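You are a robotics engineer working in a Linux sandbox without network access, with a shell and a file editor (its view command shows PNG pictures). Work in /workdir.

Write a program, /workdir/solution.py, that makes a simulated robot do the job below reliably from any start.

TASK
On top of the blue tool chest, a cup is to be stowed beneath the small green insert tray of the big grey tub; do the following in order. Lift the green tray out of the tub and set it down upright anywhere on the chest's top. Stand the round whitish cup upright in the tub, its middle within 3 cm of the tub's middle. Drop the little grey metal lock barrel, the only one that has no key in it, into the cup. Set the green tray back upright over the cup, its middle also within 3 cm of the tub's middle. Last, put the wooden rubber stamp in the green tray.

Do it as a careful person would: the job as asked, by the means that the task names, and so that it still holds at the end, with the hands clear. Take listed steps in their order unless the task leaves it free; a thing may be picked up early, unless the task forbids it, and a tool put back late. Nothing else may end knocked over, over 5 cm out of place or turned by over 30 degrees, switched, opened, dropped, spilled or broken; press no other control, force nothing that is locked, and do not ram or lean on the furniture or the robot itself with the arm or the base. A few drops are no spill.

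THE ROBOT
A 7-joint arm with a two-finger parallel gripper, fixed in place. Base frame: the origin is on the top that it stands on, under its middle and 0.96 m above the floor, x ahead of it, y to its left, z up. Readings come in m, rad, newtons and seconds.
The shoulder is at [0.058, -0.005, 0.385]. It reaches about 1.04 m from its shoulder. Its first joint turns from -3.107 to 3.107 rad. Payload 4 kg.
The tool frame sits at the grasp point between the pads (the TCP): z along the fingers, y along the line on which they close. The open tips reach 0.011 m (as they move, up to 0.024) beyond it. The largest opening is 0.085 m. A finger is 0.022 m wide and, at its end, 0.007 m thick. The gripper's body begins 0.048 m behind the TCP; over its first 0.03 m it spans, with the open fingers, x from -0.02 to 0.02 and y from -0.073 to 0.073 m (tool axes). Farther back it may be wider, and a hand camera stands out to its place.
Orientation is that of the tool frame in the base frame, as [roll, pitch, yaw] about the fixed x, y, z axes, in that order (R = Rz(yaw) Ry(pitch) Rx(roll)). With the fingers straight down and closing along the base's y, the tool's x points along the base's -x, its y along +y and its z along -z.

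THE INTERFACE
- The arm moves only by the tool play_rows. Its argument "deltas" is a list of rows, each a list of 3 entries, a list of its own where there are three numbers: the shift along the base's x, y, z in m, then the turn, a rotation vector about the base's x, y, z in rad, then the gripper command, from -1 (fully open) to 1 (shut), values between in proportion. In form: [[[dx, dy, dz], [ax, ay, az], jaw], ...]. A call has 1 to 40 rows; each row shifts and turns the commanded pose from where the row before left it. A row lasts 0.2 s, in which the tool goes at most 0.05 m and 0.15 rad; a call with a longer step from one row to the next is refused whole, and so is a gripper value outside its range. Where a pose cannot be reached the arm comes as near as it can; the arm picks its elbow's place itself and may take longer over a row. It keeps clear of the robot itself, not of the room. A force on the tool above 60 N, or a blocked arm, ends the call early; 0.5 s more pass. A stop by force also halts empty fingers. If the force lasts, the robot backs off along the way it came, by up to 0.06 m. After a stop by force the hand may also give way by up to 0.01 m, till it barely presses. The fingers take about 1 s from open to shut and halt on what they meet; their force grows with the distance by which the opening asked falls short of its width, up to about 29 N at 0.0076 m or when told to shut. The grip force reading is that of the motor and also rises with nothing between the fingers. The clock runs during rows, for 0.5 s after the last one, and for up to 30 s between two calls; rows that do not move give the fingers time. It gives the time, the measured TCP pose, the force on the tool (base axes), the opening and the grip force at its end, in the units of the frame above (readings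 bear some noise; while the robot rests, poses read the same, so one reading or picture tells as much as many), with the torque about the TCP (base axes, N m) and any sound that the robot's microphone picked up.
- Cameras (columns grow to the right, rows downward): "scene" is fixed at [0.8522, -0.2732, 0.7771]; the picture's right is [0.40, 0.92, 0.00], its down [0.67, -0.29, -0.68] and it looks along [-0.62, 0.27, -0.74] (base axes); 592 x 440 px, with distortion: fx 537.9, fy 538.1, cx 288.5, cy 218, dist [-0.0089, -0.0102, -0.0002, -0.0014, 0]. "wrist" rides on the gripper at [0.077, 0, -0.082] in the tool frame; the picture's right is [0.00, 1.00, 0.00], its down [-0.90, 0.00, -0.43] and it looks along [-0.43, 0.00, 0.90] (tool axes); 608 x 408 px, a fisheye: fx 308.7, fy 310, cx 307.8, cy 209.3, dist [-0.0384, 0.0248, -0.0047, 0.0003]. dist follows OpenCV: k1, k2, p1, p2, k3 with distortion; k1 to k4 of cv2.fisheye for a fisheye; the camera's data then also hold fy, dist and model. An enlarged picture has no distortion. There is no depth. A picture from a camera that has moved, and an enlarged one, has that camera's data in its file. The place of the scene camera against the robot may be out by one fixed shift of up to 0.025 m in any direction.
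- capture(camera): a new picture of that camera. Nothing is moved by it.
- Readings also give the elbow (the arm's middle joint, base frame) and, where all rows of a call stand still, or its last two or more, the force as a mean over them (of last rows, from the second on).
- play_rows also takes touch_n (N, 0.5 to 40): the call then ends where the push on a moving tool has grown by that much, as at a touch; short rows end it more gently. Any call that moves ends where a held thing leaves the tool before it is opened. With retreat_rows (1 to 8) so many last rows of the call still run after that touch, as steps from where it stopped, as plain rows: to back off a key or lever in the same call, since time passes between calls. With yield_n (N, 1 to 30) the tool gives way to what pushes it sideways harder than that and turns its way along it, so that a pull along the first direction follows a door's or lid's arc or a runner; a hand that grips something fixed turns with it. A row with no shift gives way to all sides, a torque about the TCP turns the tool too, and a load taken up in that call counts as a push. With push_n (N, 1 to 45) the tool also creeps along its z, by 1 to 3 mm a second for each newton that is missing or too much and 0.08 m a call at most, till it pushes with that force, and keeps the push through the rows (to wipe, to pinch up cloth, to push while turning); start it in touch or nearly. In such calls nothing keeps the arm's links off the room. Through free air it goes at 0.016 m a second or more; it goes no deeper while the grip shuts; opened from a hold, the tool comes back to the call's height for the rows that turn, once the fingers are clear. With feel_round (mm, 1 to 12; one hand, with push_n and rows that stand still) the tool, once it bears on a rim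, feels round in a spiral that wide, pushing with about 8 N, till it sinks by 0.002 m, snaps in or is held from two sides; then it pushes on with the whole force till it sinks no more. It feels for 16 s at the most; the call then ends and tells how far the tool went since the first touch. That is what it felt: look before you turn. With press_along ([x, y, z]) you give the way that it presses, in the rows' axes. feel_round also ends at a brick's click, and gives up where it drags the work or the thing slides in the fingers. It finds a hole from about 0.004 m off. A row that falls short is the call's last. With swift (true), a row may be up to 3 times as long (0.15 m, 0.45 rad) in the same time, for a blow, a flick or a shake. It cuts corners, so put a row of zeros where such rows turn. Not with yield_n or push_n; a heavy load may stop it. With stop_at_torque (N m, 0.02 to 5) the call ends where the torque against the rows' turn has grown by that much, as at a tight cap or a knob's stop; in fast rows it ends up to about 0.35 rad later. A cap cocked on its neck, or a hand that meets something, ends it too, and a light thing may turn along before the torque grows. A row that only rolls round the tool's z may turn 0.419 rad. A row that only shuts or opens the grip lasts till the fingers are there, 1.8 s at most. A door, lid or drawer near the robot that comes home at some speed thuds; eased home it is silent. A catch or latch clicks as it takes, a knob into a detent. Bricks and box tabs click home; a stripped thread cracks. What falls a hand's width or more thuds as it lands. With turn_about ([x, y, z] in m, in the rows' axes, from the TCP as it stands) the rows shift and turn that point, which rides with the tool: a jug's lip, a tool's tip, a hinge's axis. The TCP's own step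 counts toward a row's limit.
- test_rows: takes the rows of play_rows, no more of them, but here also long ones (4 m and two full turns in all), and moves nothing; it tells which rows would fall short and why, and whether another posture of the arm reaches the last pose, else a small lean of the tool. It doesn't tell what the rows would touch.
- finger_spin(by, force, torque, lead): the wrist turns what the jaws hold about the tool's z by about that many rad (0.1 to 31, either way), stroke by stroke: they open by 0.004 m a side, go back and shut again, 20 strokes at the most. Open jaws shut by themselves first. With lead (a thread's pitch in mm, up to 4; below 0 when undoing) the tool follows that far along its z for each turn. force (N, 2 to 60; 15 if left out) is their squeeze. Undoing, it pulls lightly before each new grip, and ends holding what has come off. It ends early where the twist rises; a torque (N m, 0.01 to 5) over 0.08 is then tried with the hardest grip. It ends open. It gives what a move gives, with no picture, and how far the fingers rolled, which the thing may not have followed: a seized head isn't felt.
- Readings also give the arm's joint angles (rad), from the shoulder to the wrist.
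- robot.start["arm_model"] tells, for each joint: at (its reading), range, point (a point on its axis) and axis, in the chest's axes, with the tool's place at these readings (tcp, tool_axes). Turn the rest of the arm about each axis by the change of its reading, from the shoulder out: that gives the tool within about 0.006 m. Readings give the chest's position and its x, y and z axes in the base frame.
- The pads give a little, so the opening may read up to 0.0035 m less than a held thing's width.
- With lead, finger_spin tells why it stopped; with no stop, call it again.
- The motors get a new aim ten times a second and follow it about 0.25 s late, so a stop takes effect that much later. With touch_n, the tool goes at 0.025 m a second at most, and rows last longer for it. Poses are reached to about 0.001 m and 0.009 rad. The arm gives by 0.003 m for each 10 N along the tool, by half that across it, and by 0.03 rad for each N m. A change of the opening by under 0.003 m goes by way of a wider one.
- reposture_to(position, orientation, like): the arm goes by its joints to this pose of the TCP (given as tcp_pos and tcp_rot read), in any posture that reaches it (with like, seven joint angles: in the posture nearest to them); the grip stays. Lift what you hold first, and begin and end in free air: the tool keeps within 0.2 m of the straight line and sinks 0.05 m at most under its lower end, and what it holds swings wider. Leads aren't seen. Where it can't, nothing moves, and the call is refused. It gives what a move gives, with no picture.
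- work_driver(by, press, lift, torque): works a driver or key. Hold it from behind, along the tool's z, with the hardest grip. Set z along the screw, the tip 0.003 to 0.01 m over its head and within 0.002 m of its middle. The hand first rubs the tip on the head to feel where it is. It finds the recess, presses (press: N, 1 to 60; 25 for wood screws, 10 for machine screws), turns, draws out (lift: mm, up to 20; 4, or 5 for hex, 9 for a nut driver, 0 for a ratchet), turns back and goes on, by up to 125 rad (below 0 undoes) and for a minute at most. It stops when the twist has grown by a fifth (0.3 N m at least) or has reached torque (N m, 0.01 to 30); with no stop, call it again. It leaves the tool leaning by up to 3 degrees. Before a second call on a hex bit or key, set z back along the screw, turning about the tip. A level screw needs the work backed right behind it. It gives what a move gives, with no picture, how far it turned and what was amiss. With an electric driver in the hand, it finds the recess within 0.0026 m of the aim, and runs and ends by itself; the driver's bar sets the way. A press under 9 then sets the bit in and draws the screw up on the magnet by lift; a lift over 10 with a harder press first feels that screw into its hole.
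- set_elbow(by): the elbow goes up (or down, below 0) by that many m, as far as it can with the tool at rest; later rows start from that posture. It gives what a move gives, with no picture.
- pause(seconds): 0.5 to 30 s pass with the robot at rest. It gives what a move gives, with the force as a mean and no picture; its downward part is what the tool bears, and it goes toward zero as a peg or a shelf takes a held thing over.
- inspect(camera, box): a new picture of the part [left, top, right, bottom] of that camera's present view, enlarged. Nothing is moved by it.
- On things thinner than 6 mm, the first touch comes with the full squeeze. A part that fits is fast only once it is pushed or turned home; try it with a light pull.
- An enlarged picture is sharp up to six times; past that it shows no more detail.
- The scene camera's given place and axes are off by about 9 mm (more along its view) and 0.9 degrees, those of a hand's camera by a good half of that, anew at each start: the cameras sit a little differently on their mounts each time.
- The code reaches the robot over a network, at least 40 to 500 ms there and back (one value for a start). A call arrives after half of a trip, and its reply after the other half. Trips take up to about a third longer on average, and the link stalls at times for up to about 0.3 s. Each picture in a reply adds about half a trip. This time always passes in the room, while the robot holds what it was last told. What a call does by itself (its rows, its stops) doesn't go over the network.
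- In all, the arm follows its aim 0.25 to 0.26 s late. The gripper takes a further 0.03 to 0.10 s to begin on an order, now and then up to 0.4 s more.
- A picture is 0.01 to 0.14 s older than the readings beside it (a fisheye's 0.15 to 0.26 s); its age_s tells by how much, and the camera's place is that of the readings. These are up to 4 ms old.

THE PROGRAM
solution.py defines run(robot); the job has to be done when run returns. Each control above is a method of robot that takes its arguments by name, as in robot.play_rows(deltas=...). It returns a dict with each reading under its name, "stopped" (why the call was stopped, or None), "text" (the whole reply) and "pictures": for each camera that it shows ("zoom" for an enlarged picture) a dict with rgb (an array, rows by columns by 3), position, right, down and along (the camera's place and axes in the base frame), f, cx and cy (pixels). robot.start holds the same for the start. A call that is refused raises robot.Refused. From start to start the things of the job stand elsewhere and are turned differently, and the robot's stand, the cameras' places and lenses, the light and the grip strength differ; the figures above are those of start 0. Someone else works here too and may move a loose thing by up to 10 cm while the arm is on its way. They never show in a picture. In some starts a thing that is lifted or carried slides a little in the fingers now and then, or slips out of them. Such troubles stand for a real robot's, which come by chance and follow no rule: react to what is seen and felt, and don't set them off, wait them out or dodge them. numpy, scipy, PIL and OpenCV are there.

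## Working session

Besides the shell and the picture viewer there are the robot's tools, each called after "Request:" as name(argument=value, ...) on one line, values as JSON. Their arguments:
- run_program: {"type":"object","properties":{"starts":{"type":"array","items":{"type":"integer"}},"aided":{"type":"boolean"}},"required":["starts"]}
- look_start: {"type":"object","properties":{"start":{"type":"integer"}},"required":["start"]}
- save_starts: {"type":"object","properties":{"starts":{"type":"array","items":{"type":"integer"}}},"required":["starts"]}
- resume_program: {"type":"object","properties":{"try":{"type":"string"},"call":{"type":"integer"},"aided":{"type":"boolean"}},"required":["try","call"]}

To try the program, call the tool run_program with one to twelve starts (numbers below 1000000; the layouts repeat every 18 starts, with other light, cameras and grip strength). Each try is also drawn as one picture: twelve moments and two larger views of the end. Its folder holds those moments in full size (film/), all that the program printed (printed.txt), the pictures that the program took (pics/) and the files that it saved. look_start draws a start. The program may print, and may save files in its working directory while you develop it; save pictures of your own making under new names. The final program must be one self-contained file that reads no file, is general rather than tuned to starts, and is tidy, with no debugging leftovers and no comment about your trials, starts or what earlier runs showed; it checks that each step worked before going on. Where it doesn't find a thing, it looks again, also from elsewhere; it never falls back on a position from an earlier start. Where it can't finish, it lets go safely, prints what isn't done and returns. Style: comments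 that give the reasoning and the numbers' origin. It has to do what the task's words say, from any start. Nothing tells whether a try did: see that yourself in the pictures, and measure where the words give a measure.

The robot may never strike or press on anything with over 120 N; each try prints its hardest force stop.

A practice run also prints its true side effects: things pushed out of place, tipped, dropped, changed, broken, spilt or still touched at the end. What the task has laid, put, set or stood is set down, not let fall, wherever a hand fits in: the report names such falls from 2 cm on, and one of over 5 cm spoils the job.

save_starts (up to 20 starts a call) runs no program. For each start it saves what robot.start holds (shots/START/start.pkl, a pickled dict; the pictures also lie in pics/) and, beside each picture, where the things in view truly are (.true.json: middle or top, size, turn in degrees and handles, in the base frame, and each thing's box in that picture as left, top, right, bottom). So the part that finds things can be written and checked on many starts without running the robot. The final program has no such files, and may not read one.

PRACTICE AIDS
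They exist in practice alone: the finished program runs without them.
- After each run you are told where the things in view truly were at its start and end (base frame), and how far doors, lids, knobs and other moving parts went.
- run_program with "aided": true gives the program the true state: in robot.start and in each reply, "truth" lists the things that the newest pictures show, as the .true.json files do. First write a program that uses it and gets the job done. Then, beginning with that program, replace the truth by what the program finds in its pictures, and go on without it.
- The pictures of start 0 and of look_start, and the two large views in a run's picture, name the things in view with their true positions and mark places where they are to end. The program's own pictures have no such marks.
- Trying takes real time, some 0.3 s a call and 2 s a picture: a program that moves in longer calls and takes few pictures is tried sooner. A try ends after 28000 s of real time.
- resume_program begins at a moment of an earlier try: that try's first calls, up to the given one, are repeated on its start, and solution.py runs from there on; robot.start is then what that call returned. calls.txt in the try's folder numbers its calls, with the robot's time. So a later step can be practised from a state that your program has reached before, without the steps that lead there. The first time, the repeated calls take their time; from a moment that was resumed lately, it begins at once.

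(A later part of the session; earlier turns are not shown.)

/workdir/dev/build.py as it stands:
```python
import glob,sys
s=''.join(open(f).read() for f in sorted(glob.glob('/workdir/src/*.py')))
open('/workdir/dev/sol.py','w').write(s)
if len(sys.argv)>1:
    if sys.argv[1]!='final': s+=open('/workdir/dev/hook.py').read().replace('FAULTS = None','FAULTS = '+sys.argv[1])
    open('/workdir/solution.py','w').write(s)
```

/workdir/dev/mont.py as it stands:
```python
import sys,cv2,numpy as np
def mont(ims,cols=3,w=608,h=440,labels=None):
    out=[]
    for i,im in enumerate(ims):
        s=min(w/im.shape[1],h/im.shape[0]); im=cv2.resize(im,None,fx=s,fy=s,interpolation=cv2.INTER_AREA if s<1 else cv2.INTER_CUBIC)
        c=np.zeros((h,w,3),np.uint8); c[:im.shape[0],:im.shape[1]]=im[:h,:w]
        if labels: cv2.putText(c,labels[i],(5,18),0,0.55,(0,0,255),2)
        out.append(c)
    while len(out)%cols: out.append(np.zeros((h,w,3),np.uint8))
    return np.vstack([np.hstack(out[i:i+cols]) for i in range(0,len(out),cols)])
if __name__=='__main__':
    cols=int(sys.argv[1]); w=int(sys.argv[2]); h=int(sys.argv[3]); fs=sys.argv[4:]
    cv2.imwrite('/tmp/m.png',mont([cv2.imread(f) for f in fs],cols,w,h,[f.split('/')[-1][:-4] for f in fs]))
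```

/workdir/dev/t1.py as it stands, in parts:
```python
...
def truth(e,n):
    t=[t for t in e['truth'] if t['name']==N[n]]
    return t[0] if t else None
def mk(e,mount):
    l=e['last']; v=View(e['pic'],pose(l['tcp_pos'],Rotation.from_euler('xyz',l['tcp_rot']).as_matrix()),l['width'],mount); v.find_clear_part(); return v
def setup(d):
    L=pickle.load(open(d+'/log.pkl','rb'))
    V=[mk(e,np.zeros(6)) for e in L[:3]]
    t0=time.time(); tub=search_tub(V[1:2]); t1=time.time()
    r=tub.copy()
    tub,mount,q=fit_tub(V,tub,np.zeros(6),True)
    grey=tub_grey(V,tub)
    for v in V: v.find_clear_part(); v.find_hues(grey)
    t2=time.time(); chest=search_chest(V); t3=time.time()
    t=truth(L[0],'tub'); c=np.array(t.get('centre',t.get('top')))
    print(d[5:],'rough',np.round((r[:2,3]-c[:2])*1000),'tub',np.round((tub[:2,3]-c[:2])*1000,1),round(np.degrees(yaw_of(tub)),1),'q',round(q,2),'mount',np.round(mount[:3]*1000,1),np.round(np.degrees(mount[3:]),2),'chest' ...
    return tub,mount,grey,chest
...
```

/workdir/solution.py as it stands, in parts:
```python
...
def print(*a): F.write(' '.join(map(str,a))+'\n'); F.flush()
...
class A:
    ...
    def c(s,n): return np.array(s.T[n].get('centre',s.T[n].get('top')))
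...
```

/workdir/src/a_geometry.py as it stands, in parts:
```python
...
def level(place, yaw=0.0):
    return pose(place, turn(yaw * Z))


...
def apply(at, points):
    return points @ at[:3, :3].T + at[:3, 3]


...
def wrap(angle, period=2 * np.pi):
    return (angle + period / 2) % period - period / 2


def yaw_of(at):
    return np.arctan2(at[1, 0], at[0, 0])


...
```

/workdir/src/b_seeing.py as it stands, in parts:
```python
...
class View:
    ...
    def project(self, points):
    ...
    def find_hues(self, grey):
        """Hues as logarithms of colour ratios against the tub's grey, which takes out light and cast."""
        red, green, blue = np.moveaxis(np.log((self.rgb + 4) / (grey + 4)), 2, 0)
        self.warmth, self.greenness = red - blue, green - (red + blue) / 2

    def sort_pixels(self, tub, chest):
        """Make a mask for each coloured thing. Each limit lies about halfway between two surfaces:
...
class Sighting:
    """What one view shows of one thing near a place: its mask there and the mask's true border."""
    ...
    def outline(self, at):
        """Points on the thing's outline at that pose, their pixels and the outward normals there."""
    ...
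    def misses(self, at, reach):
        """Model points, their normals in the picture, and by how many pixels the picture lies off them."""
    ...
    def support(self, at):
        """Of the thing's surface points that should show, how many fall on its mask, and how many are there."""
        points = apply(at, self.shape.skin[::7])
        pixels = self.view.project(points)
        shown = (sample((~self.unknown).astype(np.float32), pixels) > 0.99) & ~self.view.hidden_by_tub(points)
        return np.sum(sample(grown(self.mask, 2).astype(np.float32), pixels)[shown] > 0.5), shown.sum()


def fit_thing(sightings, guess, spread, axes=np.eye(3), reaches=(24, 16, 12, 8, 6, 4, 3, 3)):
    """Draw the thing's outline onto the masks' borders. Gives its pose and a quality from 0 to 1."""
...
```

```bash
cd /workdir && python3 - <<'E'
import re
s=open('dev/t1.py').read()
s=s.replace("truth(L[0],'chest')['top'][:2]","(c[:2]+[-0.165,-0.10])")
open('dev/t1.py','w').write(s)
E
python3 dev/build.py && python3 dev/t1.py; python3 - <<'E'
import pickle
L=pickle.load(open('/workdir/runs/006_start2/log.pkl','rb'))
print([e['tag'] for e in L])
for t in L[1]['truth']: print(t)
print(L[5]['last'])
L=pickle.load(open('/workdir/runs/005_start1/log.pkl','rb'))
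for t in L[-1]['truth']: print(t)
E
```

```text
005_start0 rough [-12.   5.] tub [ 0.3 -2. ] 0.1 q 0.96 mount [-1.1 -3.2 14.5] [0.08 0.3  0.15] chest [ 0. -0.] 0.0 t 0.9 0.0 0.9
005_start1 rough [0. 5.] tub [ 0.2 -0.3] -0.2 q 0.85 mount [ 2.7 -0.5  5.5] [-0.49  0.32  0.12] chest [-2.  2.] 0.0 t 0.9 0.0 0.8
005_start3 rough [-5.  5.] tub [-0.8 -0.1] -0.1 q 0.99 mount [ 2.7 -0.2  5.2] [0.06 0.57 0.23] chest [ 0. -0.] 0.0 t 0.9 0.0 1.0
005_start5 rough [-7. -8.] tub [-0.8  0.8] 0.3 q 0.91 mount [-4.4 -0.6 -3.1] [0.24 0.21 0.16] chest [3. 5.] 0.0 t 0.9 0.0 0.9
006_start1 rough [0. 5.] tub [ 0.2 -0.3] -0.2 q 0.85 mount [ 2.7 -0.5  5.5] [-0.49  0.32  0.12] chest [-2.  2.] 0.0 t 0.9 0.0 0.7
006_start10 rough [ 0. -3.] tub [ 1.7 -0. ] -0.5 q 0.98 mount [-2.4  2.2 17.5] [-0.17 -0.44 -0.15] chest [0. 5.] 0.0 t 0.8 0.0 0.7
006_start11 rough [ 5. -5.] tub [ 1.4 -0.8] 0.1 q 0.9 mount [ 1.4  5.4 -3.8] [-0.19  0.19  0.1 ] chest [ 0. -0.] 0.0 t 0.8 0.0 0.7
006_start12 rough [0. 2.] tub [ 3.1 -1.6] -1.2 q 0.92 mount [1.7 1.1 8. ] [0.15 0.26 0.11] chest [0. 5.] -1.0 t 0.8 0.0 0.7
006_start13 rough [-10.  -5.] tub [-0.2 -0.8] 0.3 q 0.92 mount [-1.3 -6.6 -2.5] [-0.18  0.15  0.15] chest [ 0. -0.] 0.0 t 0.8 0.0 0.7
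006_start14 rough [-5.  2.] tub [0.6 0. ] 0.1 q 1.0 mount [ 3.1 -1.7 14.8] [-0.21 -0.18 -0.12] chest [ 0. -0.] 0.0 t 0.9 0.0 0.7
006_start2 rough [-5. -3.] tub [ 0.6 -1.2] 0.1 q 0.98 mount [ 0.3 -2.7 -6.2] [-0.06  0.23  0.11] chest [0. 2.] 0.0 t 0.8 0.0 0.7
006_start4 rough [-10.  -3.] tub [-2.1  0.8] 0.4 q 0.96 mount [ 1.9 -4.1 -5.1] [-0.19 -0.02 -0.06] chest [0. 2.] 0.0 t 0.8 0.0 0.7
006_start6 rough [ 5. -5.] tub [1.5 0.1] -0.2 q 0.98 mount [0.7 3.6 2.3] [-0.23 -0.29 -0.15] chest [0. 2.] 0.0 t 0.8 0.0 0.7
006_start7 rough [ 0. -3.] tub [1.2 0.2] -0.4 q 0.96 mount [-1.1  0.3  1.7] [-0.14  0.16  0.07] chest [0. 5.] 0.0 t 0.8 0.0 0.7
006_start8 rough [-5. -0.] tub [-1.9 -1.3] 0.1 q 0.92 mount [ 1.7 -2.   6.6] [-0.38  0.15  0.06] chest [-5. -3.] 1.5 t 0.8 0.0 0.7
006_start9 rough [-10.  -3.] tub [-2.2  0.2] 0.4 q 0.99 mount [-2.6 -3.2 -1.4] [0.19 0.31 0.14] chest [0. 2.] 0.0 t 0.8 0.0 0.7
['survey', 'survey', 'survey', 'hover tray', 'near tray', 'gripped tray', 'lifted tray', 'held tray', 'carried tray', 'low tray', 'touched tray', 'released tray', 'after tray', 'hover cup', 'near cup', 'gripped cup', 'lifted cup', 'held cup', 'carried cup', 'low cup', 'touched cup', 'released cup', 'after cup', 'hover barrel', 'near barrel', 'gripped barrel', 'held barrel', 'carried barrel', 'low barrel', 'after barrel', 'after barrel', 'hover tray', 'near tray', 'gripped tray', 'lifted tray', 'held tray', 'carried tray', 'low tray', 'touched tray', 'released tray', 'after tray', 'hover stamp', 'near stamp', 'gripped stamp', 'held stamp', 'carried stamp', 'low stamp', 'touched stamp', 'released stamp', 'after stamp', 'end']
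{'name': 'parts tray', 'centre': [0.395, 0.06, 0.022], 'size': [0.14, 0.1, 0.035], 'yaw': 180.0, 'tilt': 0, 'foot_top_z': [0.004, 0.039]}
{'name': 'tool chest top', 'top': [0.23, -0.04, 0.0], 'size': [0.656, 0.436], 'yaw': 180.0}
{'name': 'spare pot', 'centre': [0.48, -0.11, 0.03], 'size': [0.082, 0.08, 0.06], 'yaw': 180.0, 'tilt': 0, 'foot_top_z': [0.0, 0.06]}
{'name': 'key tote', 'top': [0.395, 0.06, 0.004], 'size': [0.176, 0.276], 'yaw': -90.0}
{'name': 'torn-seal barrel', 'centre': [0.267, -0.221, 0.006], 'size': [0.014, 0.014, 0.033], 'yaw': 177.0, 'tilt': 88, 'foot_top_z': [-0.001, 0.014]}
{'name': 'rubber stamp', 'centre': [0.522, -0.207, 0.039], 'size': [0.062, 0.032, 0.078], 'yaw': -106.0, 'tilt': 0, 'foot_top_z': [0.0, 0.078]}
{'name': 'key tote', 'centre': [0.395, 0.06, 0.05], 'size': [0.2, 0.3, 0.1], 'yaw': -90.0, 'tilt': 0, 'foot_top_z': [0.0, 0.1]}
{'name': 'top tool chest drawer', 'centre': [0.23, 0.059, -0.088], 'handles': [[0.23, 0.222, -0.048]], 'moves': 'slides', 'axis': [0.0, 1.0, 0.0], 'now': 0.0, 'shut_open': [0.0, 0.375]}
{'stopped': None, 'text': "time: 25.5\ntcp_pos: [0.4599, 0.0611, 0.0389]\ntcp_rot: [3.11, 0.002, -1.569]\ncontact_force: [0.0, 0.3, 7.6]\nmean force: [0.0, -0.11, 5.56]\nwrist_torque: [0.0, 1.02, 0.01]\nwidth: 0.0039\ngripper_force: 40.8\njoint angles: [0.126, 0.89, -0.026, 1.97, 0.047, 0.312, -1.756]\nelbow: [0.383, 0.0369, 0.648]\njoints allow a turn about the tool's z of: [2.443, -5.934]\nchest position: [-0.0002, -0.0, 0.3849]\nchest axes: [[1.0, 0.0, 0.0001], [0.0, 1.0, 0.0], [-0.0001, 0.0, 1.0]]", 'time': 25.5, 'tcp_pos': [0.4599, 0.0611, 0.0389], 'tcp_rot': [3.11, 0.002, -1.569], 'contact_force': [0.0, 0.3, 7.6], 'mean force': [0.0, -0.11, 5.56], 'wrist_torque': [0.0, 1.02, 0.01], 'width': 0.0039, 'gripper_force': 40.8, 'joint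 angles': [0.126, 0.89, -0.026, 1.97, 0.047, 0.312, -1.756], 'elbow': [0.383, 0.0369, 0.648], "joints allow a turn about the tool's z of": [2.443, -5.934], 'chest position': [-0.0002, -0.0, 0.3849], 'chest axes': [[1.0, 0.0, 0.0001], [0.0, 1.0, 0.0], [-0.0001, 0.0, 1.0]]}
{'name': 'parts tray', 'centre': [0.394, 0.058, 0.082], 'size': [0.14, 0.1, 0.035], 'yaw': -180.0, 'tilt': 0, 'foot_top_z': [0.064, 0.099]}
{'name': 'tool chest top', 'top': [0.23, -0.04, 0.0], 'size': [0.656, 0.436], 'yaw': 180.0}
{'name': 'spare pot', 'centre': [0.395, 0.059, 0.034], 'size': [0.082, 0.08, 0.06], 'yaw': -179.0, 'tilt': 0, 'foot_top_z': [0.004, 0.064]}
{'name': 'rubber stamp', 'centre': [0.54, -0.088, 0.021], 'size': [0.062, 0.032, 0.078], 'yaw': 107.0, 'tilt': 81, 'foot_top_z': [-0.001, 0.043]}
{'name': 'key tote', 'centre': [0.395, 0.06, 0.05], 'size': [0.2, 0.3, 0.1], 'yaw': -90.0, 'tilt': 0, 'foot_top_z': [0.0, 0.1]}
{'name': 'top tool chest drawer', 'centre': [0.23, 0.059, -0.088], 'handles': [[0.23, 0.222, -0.048]], 'moves': 'slides', 'axis': [0.0, 1.0, 0.0], 'now': 0.0, 'shut_open': [0.0, 0.375]}
{'name': 'parts tray', 'centre': [0.394, 0.058, 0.082], 'size': [0.14, 0.1, 0.035], 'yaw': -180.0, 'tilt': 0, 'foot_top_z': [0.064, 0.099]}
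{'name': 'tool chest top', 'top': [0.23, -0.04, 0.0], 'size': [0.656, 0.436], 'yaw': 180.0}
{'name': 'spare pot', 'centre': [0.395, 0.059, 0.034], 'size': [0.082, 0.08, 0.06], 'yaw': -179.0, 'tilt': 0, 'foot_top_z': [0.004, 0.064]}
{'name': 'rubber stamp', 'centre': [0.54, -0.088, 0.021], 'size': [0.062, 0.032, 0.078], 'yaw': 107.0, 'tilt': 81, 'foot_top_z': [-0.001, 0.043]}
{'name': 'key tote', 'centre': [0.395, 0.06, 0.05], 'size': [0.2, 0.3, 0.1], 'yaw': -90.0, 'tilt': 0, 'foot_top_z': [0.0, 0.1]}
{'name': 'top tool chest drawer', 'centre': [0.23, 0.059, -0.088], 'handles': [[0.23, 0.222, -0.048]], 'moves': 'slides', 'axis': [0.0, 1.0, 0.0], 'now': 0.0, 'shut_open': [0.0, 0.375]}
```

View /workdir/start0/pics/000_scene.png

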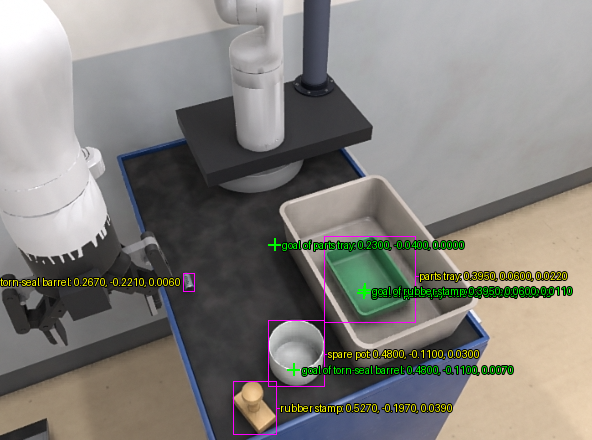

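```bash
cd /workdir && ls shots/0 shots/0/pics && python3 dev/mont.py 6 330 246 $(for i in $(seq 0 17); do ls shots/$i/pics/*scene.png; done) && cp /tmp/m.png /tmp/m1.png
cat > dev/t2.py <<'E'
import sys; sys.path.insert(0,'dev')
from t1 import *
S=pickle.load(open('dev/setups.pkl','rb'))
def prep(d,e):
    tub,mount,grey,chest=S[d]
    v=mk(e,mount); v.find_hues(grey); v.sort_pixels(tub,chest); return v
def paint(v):
    im=v.picture['rgb'][...,::-1].copy()
    for n,c in (('tray',(0,255,255)),('cup',(255,0,255)),('stamp',(0,0,255))):
        l,_=cv2.findContours(v.masks[n],cv2.RETR_LIST,cv2.CHAIN_APPROX_NONE); cv2.drawContours(im,l,-1,c,1)
    l,_=cv2.findContours(v.on_top.astype(np.uint8),cv2.RETR_LIST,cv2.CHAIN_APPROX_NONE); cv2.drawContours(im,l,-1,(255,255,0),1)
    return im
if __name__=='__main__':
    d='runs/'+sys.argv[1]; L=pickle.load(open(d+'/log.pkl','rb'))
    idx=[int(a) for a in sys.argv[2:]]
    cv2.imwrite('/tmp/m.png',mont([paint(prep(d,L[i])) for i in idx],3,608,408,[f"{i} {L[i]['tag']}" for i in idx]))
E
python3 dev/t2.py 006_start2 1 2 3 7 13 17 22 23 41
```

```text
shots/0:
pics
start.pkl

shots/0/pics:
000_scene.json
000_scene.png
000_scene.true.json
000_wrist.json
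000_wrist.png
000_wrist.true.json
```

View /tmp/m1.png

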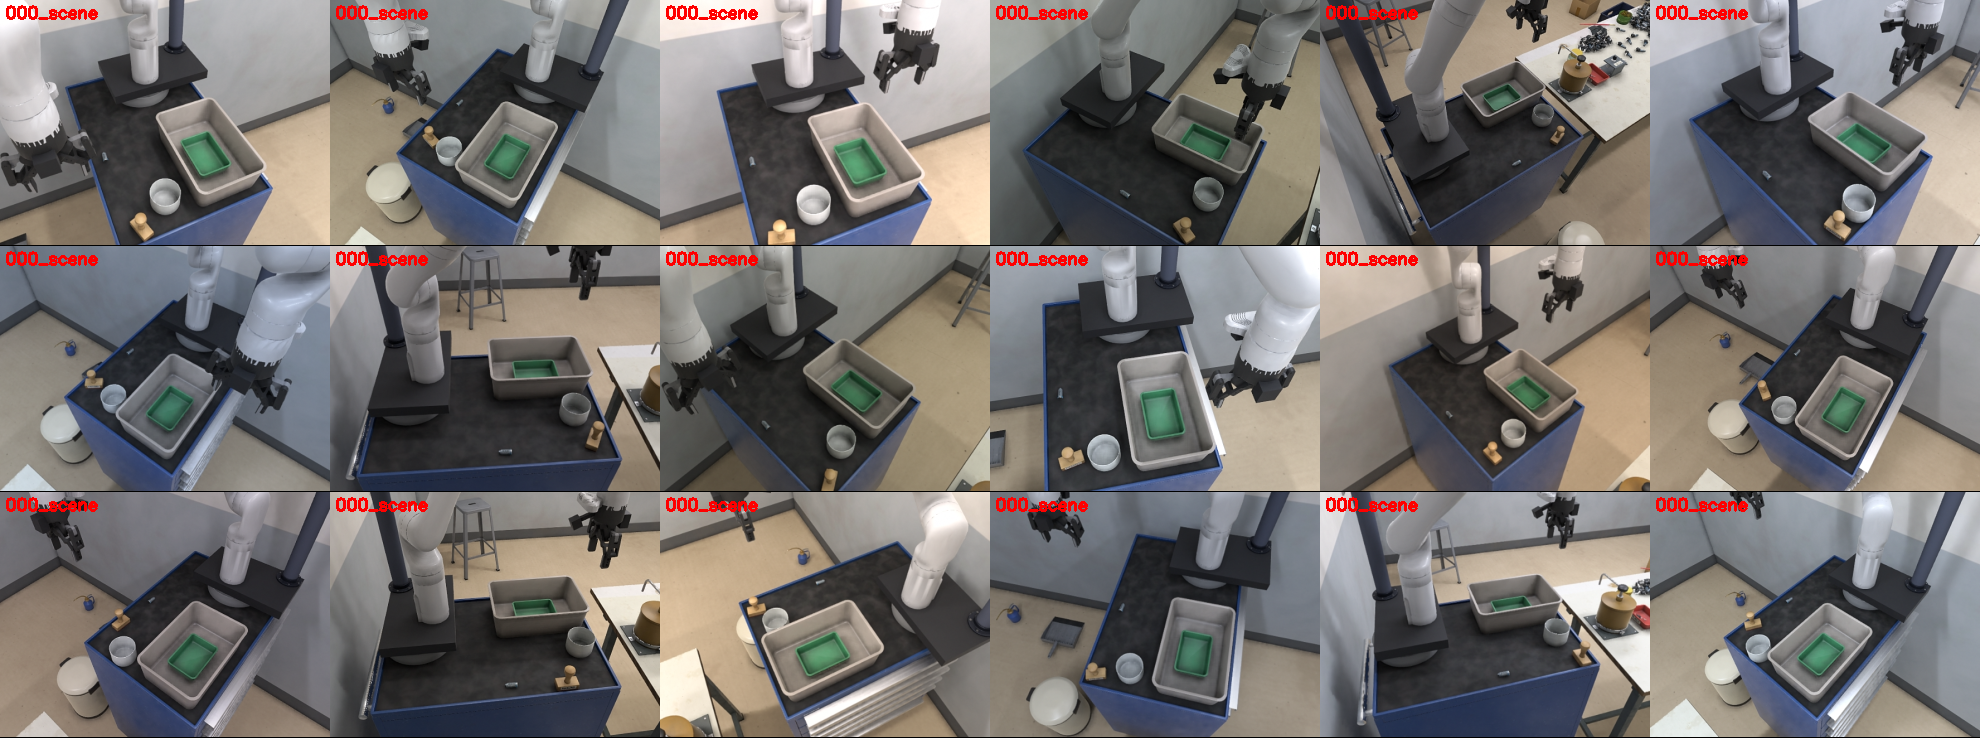

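View /tmp/m.png

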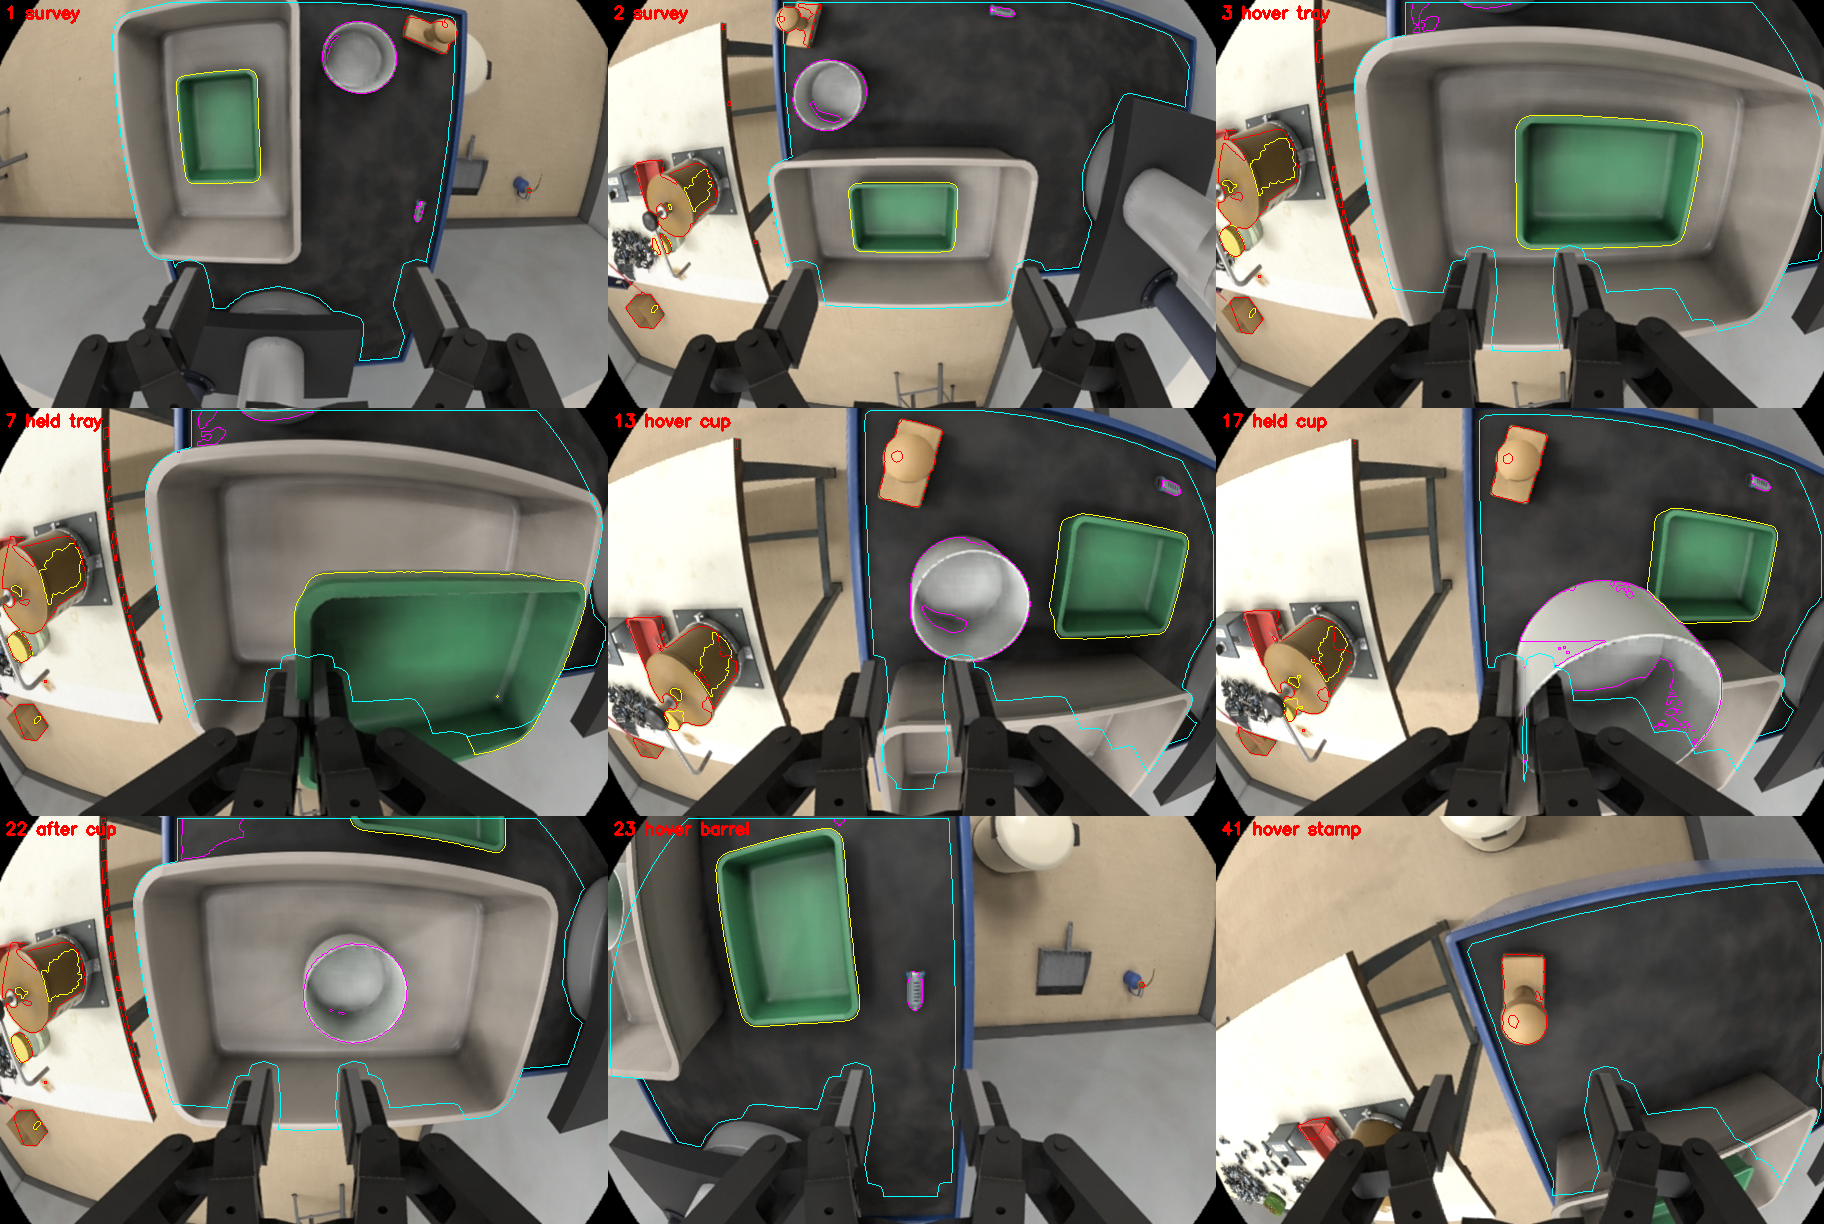

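```bash
cd /workdir && cat > dev/t3.py <<'E'
import sys; sys.path.insert(0,'dev')
from t2 import *
import collections
rng=np.random.default_rng(0)
R=collections.defaultdict(list)
for d in S:
    L=pickle.load(open(d+'/log.pkl','rb'))
    seen=collections.Counter()
    for i,e in enumerate(L):
        w=e['tag'].split()
        if w[0] not in('hover','near','after','survey','end'): continue
        v=prep(d,e)
        names=[w[1]] if len(w)>1 else ['tray','cup','stamp']
        if e['tag']=='after barrel' : names=['cup']
        for n in names:
            t=truth(e,n)
            if n=='barrel' or t is None or t['tilt']>3: continue
            c=np.array(t['centre']); yaw=np.radians(t['yaw'])
            g=level(c+np.r_[rng.normal(0,0.005,2),0],yaw+rng.normal(0,0.1))
            t0=time.time()
            s=Sighting(v,n,g[:3,3],SHAPES[n].radius+0.02)
            at,q=fit_thing([s],g,RESTING)
            err=(at[:2,3]-c[:2])*1000; dy=0 if n=='cup' else np.degrees(wrap(yaw_of(at)-yaw,np.pi))
            intub=abs(c[1]-S[d][0][1,3])<0.1
            R[(n,w[0],bool(intub),round(c[2],2))].append((np.hypot(*err),abs(dy),q,time.time()-t0,d[5:],i))
for k in sorted(R):
    a=np.array([r[:4] for r in R[k]]); w=R[k][a[:,0].argmax()]; w2=R[k][a[:,2].argmin()]
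    print(k,len(a),'err med %.1f max %.1f yaw med %.1f max %.1f q med %.2f min %.2f t %.2f'%(np.median(a[:,0]),a[:,0].max(),np.median(a[:,1]),a[:,1].max(),np.median(a[:,2]),a[:,2].min(),a[:,3].mean()),w[4:],w2[4:])
E
time python3 dev/t3.py
```

```text
('cup', 'after', False, np.float64(0.03)) 3 err med 1.5 max 8.0 yaw med 0.0 max 0.0 q med 0.62 min 0.00 t 0.01 ('006_start1', 22) ('006_start1', 22)
('cup', 'after', True, np.float64(0.03)) 45 err med 1.2 max 2.6 yaw med 0.0 max 0.0 q med 0.65 min 0.45 t 0.01 ('005_start3', 22) ('006_start6', 32)
('cup', 'end', False, np.float64(0.03)) 1 err med 35.2 max 35.2 yaw med 0.0 max 0.0 q med 0.00 min 0.00 t 0.01 ('006_start1', 50) ('006_start1', 50)
('cup', 'end', True, np.float64(0.03)) 15 err med 7.6 max 12.4 yaw med 0.0 max 0.0 q med 0.00 min 0.00 t 0.01 ('006_start8', 50) ('005_start0', 50)
('cup', 'hover', False, np.float64(0.03)) 19 err med 1.7 max 2.4 yaw med 0.0 max 0.0 q med 0.65 min 0.56 t 0.01 ('006_start6', 15) ('005_start5', 13)
('cup', 'near', False, np.float64(0.03)) 19 err med 1.5 max 2.7 yaw med 0.0 max 0.0 q med 0.42 min 0.32 t 0.01 ('005_start0', 14) ('005_start1', 14)
('cup', 'survey', False, np.float64(0.03)) 48 err med 1.4 max 5.1 yaw med 0.0 max 0.0 q med 0.78 min 0.51 t 0.01 ('006_start12', 1) ('006_start12', 2)
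('stamp', 'after', False, np.float64(0.1)) 1 err med 5.9 max 5.9 yaw med 6.2 max 6.2 q med 0.00 min 0.00 t 0.01 ('006_start1', 49) ('006_start1', 49)
('stamp', 'after', True, np.float64(0.11)) 14 err med 7.7 max 12.7 yaw med 4.2 max 11.2 q med 0.00 min 0.00 t 0.02 ('006_start13', 49) ('005_start0', 49)
('stamp', 'end', False, np.float64(0.1)) 1 err med 5.9 max 5.9 yaw med 2.1 max 2.1 q med 0.00 min 0.00 t 0.01 ('006_start1', 50) ('006_start1', 50)
('stamp', 'end', True, np.float64(0.11)) 14 err med 4.8 max 9.5 yaw med 5.6 max 10.9 q med 0.00 min 0.00 t 0.01 ('005_start3', 50) ('005_start0', 50)
('stamp', 'hover', False, np.float64(0.04)) 16 err med 2.1 max 2.8 yaw med 0.6 max 1.3 q med 0.95 min 0.89 t 0.02 ('006_start7', 43) ('006_start2', 41)
('stamp', 'near', False, np.float64(0.04)) 16 err med 2.0 max 3.3 yaw med 0.5 max 1.2 q med 0.93 min 0.86 t 0.02 ('006_start7', 44) ('006_start2', 42)
('stamp', 'survey', False, np.float64(0.04)) 48 err med 1.8 max 8.0 yaw med 1.4 max 13.7 q med 0.93 min 0.00 t 0.02 ('006_start14', 2) ('005_start3', 0)
('tray', 'after', False, np.float64(0.02)) 16 err med 1.7 max 2.6 yaw med 0.3 max 0.9 q med 0.73 min 0.64 t 0.01 ('006_start12', 12) ('006_start12', 12)
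('tray', 'after', False, np.float64(0.08)) 1 err med 0.2 max 0.2 yaw med 0.0 max 0.0 q med 0.87 min 0.87 t 0.01 ('006_start1', 40) ('006_start1', 40)
('tray', 'after', True, np.float64(0.08)) 15 err med 1.3 max 2.1 yaw med 0.3 max 1.3 q med 0.99 min 0.97 t 0.01 ('006_start11', 42) ('006_start4', 40)
('tray', 'end', False, np.float64(0.08)) 1 err med 2.6 max 2.6 yaw med 0.1 max 0.1 q med 0.76 min 0.76 t 0.01 ('006_start1', 50) ('006_start1', 50)
('tray', 'end', True, np.float64(0.08)) 15 err med 1.5 max 3.1 yaw med 0.4 max 1.3 q med 0.99 min 0.99 t 0.01 ('006_start12', 50) ('006_start12', 50)
('tray', 'hover', False, np.float64(0.02)) 17 err med 1.5 max 2.6 yaw med 0.3 max 1.1 q med 0.79 min 0.70 t 0.01 ('006_start12', 31) ('006_start12', 31)
('tray', 'hover', True, np.float64(0.02)) 17 err med 1.3 max 2.1 yaw med 0.2 max 1.1 q med 1.00 min 0.99 t 0.01 ('005_start0', 3) ('006_start4', 3)
('tray', 'near', False, np.float64(0.02)) 17 err med 1.2 max 2.7 yaw med 0.3 max 0.9 q med 0.95 min 0.84 t 0.01 ('006_start10', 32) ('006_start4', 32)
('tray', 'near', True, np.float64(0.02)) 17 err med 1.0 max 2.0 yaw med 0.2 max 1.1 q med 0.99 min 0.96 t 0.01 ('006_start4', 4) ('005_start3', 4)
('tray', 'survey', True, np.float64(0.02)) 48 err med 1.5 max 3.9 yaw med 0.2 max 1.3 q med 1.00 min 0.89 t 0.01 ('006_start12', 1) ('006_start11', 2)
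real	0m9.907s
user	0m9.691s
sys	0m0.577s
```

```bash
cd /workdir && cat > dev/t4.py <<'E'
import sys; sys.path.insert(0,'dev')
from t2 import *
def draw(s,at,k=3,crop=True):
    v=s.view
    im=cv2.resize(v.picture['rgb'][...,::-1],None,fx=k,fy=k,interpolation=cv2.INTER_CUBIC)
    P=lambda p:(int((p[0]+.5)*k),int((p[1]+.5)*k))
    l,_=cv2.findContours(cv2.resize(s.mask,None,fx=k,fy=k,interpolation=cv2.INTER_NEAREST),cv2.RETR_LIST,cv2.CHAIN_APPROX_NONE); cv2.drawContours(im,l,-1,(255,0,255),1)
    px=s.outline(at)[1]
    for p in px: cv2.circle(im,P(p),1,(0,0,255),-1)
    if s.name=='cup':
        for p in v.project(apply(at,CUP_RIM)): cv2.circle(im,P(p),1,(255,0,0),-1)
    for p in s.border: cv2.circle(im,P(p),2,(0,255,255),-1)
    lo=np.maximum((px.min(0)-20)*k,0).astype(int); hi=((px.max(0)+20)*k).astype(int)
    return im[lo[1]:hi[1],lo[0]:hi[0]] if crop else im
if __name__=='__main__':
    ims=[];lab=[]
    for a in sys.argv[1:]:
        d,i,n=a.split(':'); d='runs/'+d; e=pickle.load(open(d+'/log.pkl','rb'))[int(i)]
        v=prep(d,e); t=truth(e,n); g=level(t['centre'],np.radians(t['yaw']))
        s=Sighting(v,n,g[:3,3],SHAPES[n].radius+0.02); at,q=fit_thing([s],g,RESTING)
        ims.append(draw(s,at)); lab.append(a+' %.2f'%q); print(a,s.support(at),np.round(np.percentile(np.abs(s.misses(at,4)[2]),[25,50,75,90]),1) if len(s.border) else '')
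    cv2.imwrite('/tmp/m.png',mont(ims,3,500,440,lab))
E
python3 dev/t4.py 005_start5:13:cup 005_start1:14:cup 006_start6:32:cup 006_start12:2:cup 005_start0:49:stamp 005_start0:50:stamp 006_start12:12:tray 005_start3:0:stamp 006_start14:2:stamp
```

```text
005_start5:13:cup (np.int64(306), np.int64(333)) [1.3 2.1 2.8 7.3]
005_start1:14:cup (np.int64(189), np.int64(241)) [ 1.   6.5 35.  48.4]
006_start6:32:cup (np.int64(271), np.int64(325)) [ 1.   1.5 12.3 20. ]
006_start12:2:cup (np.int64(221), np.int64(246)) [0.5 2.2 3.9 7.8]
005_start0:49:stamp (np.int64(104), np.int64(104)) 
005_start0:50:stamp (np.int64(96), np.int64(96)) [0.4 0.5 0.6 0.6]
006_start12:12:tray (np.int64(492), np.int64(492)) [0.5 1.1 3.4 3.9]
005_start3:0:stamp (np.int64(0), np.int64(0)) 
006_start14:2:stamp (np.int64(0), np.int64(0)) 
```

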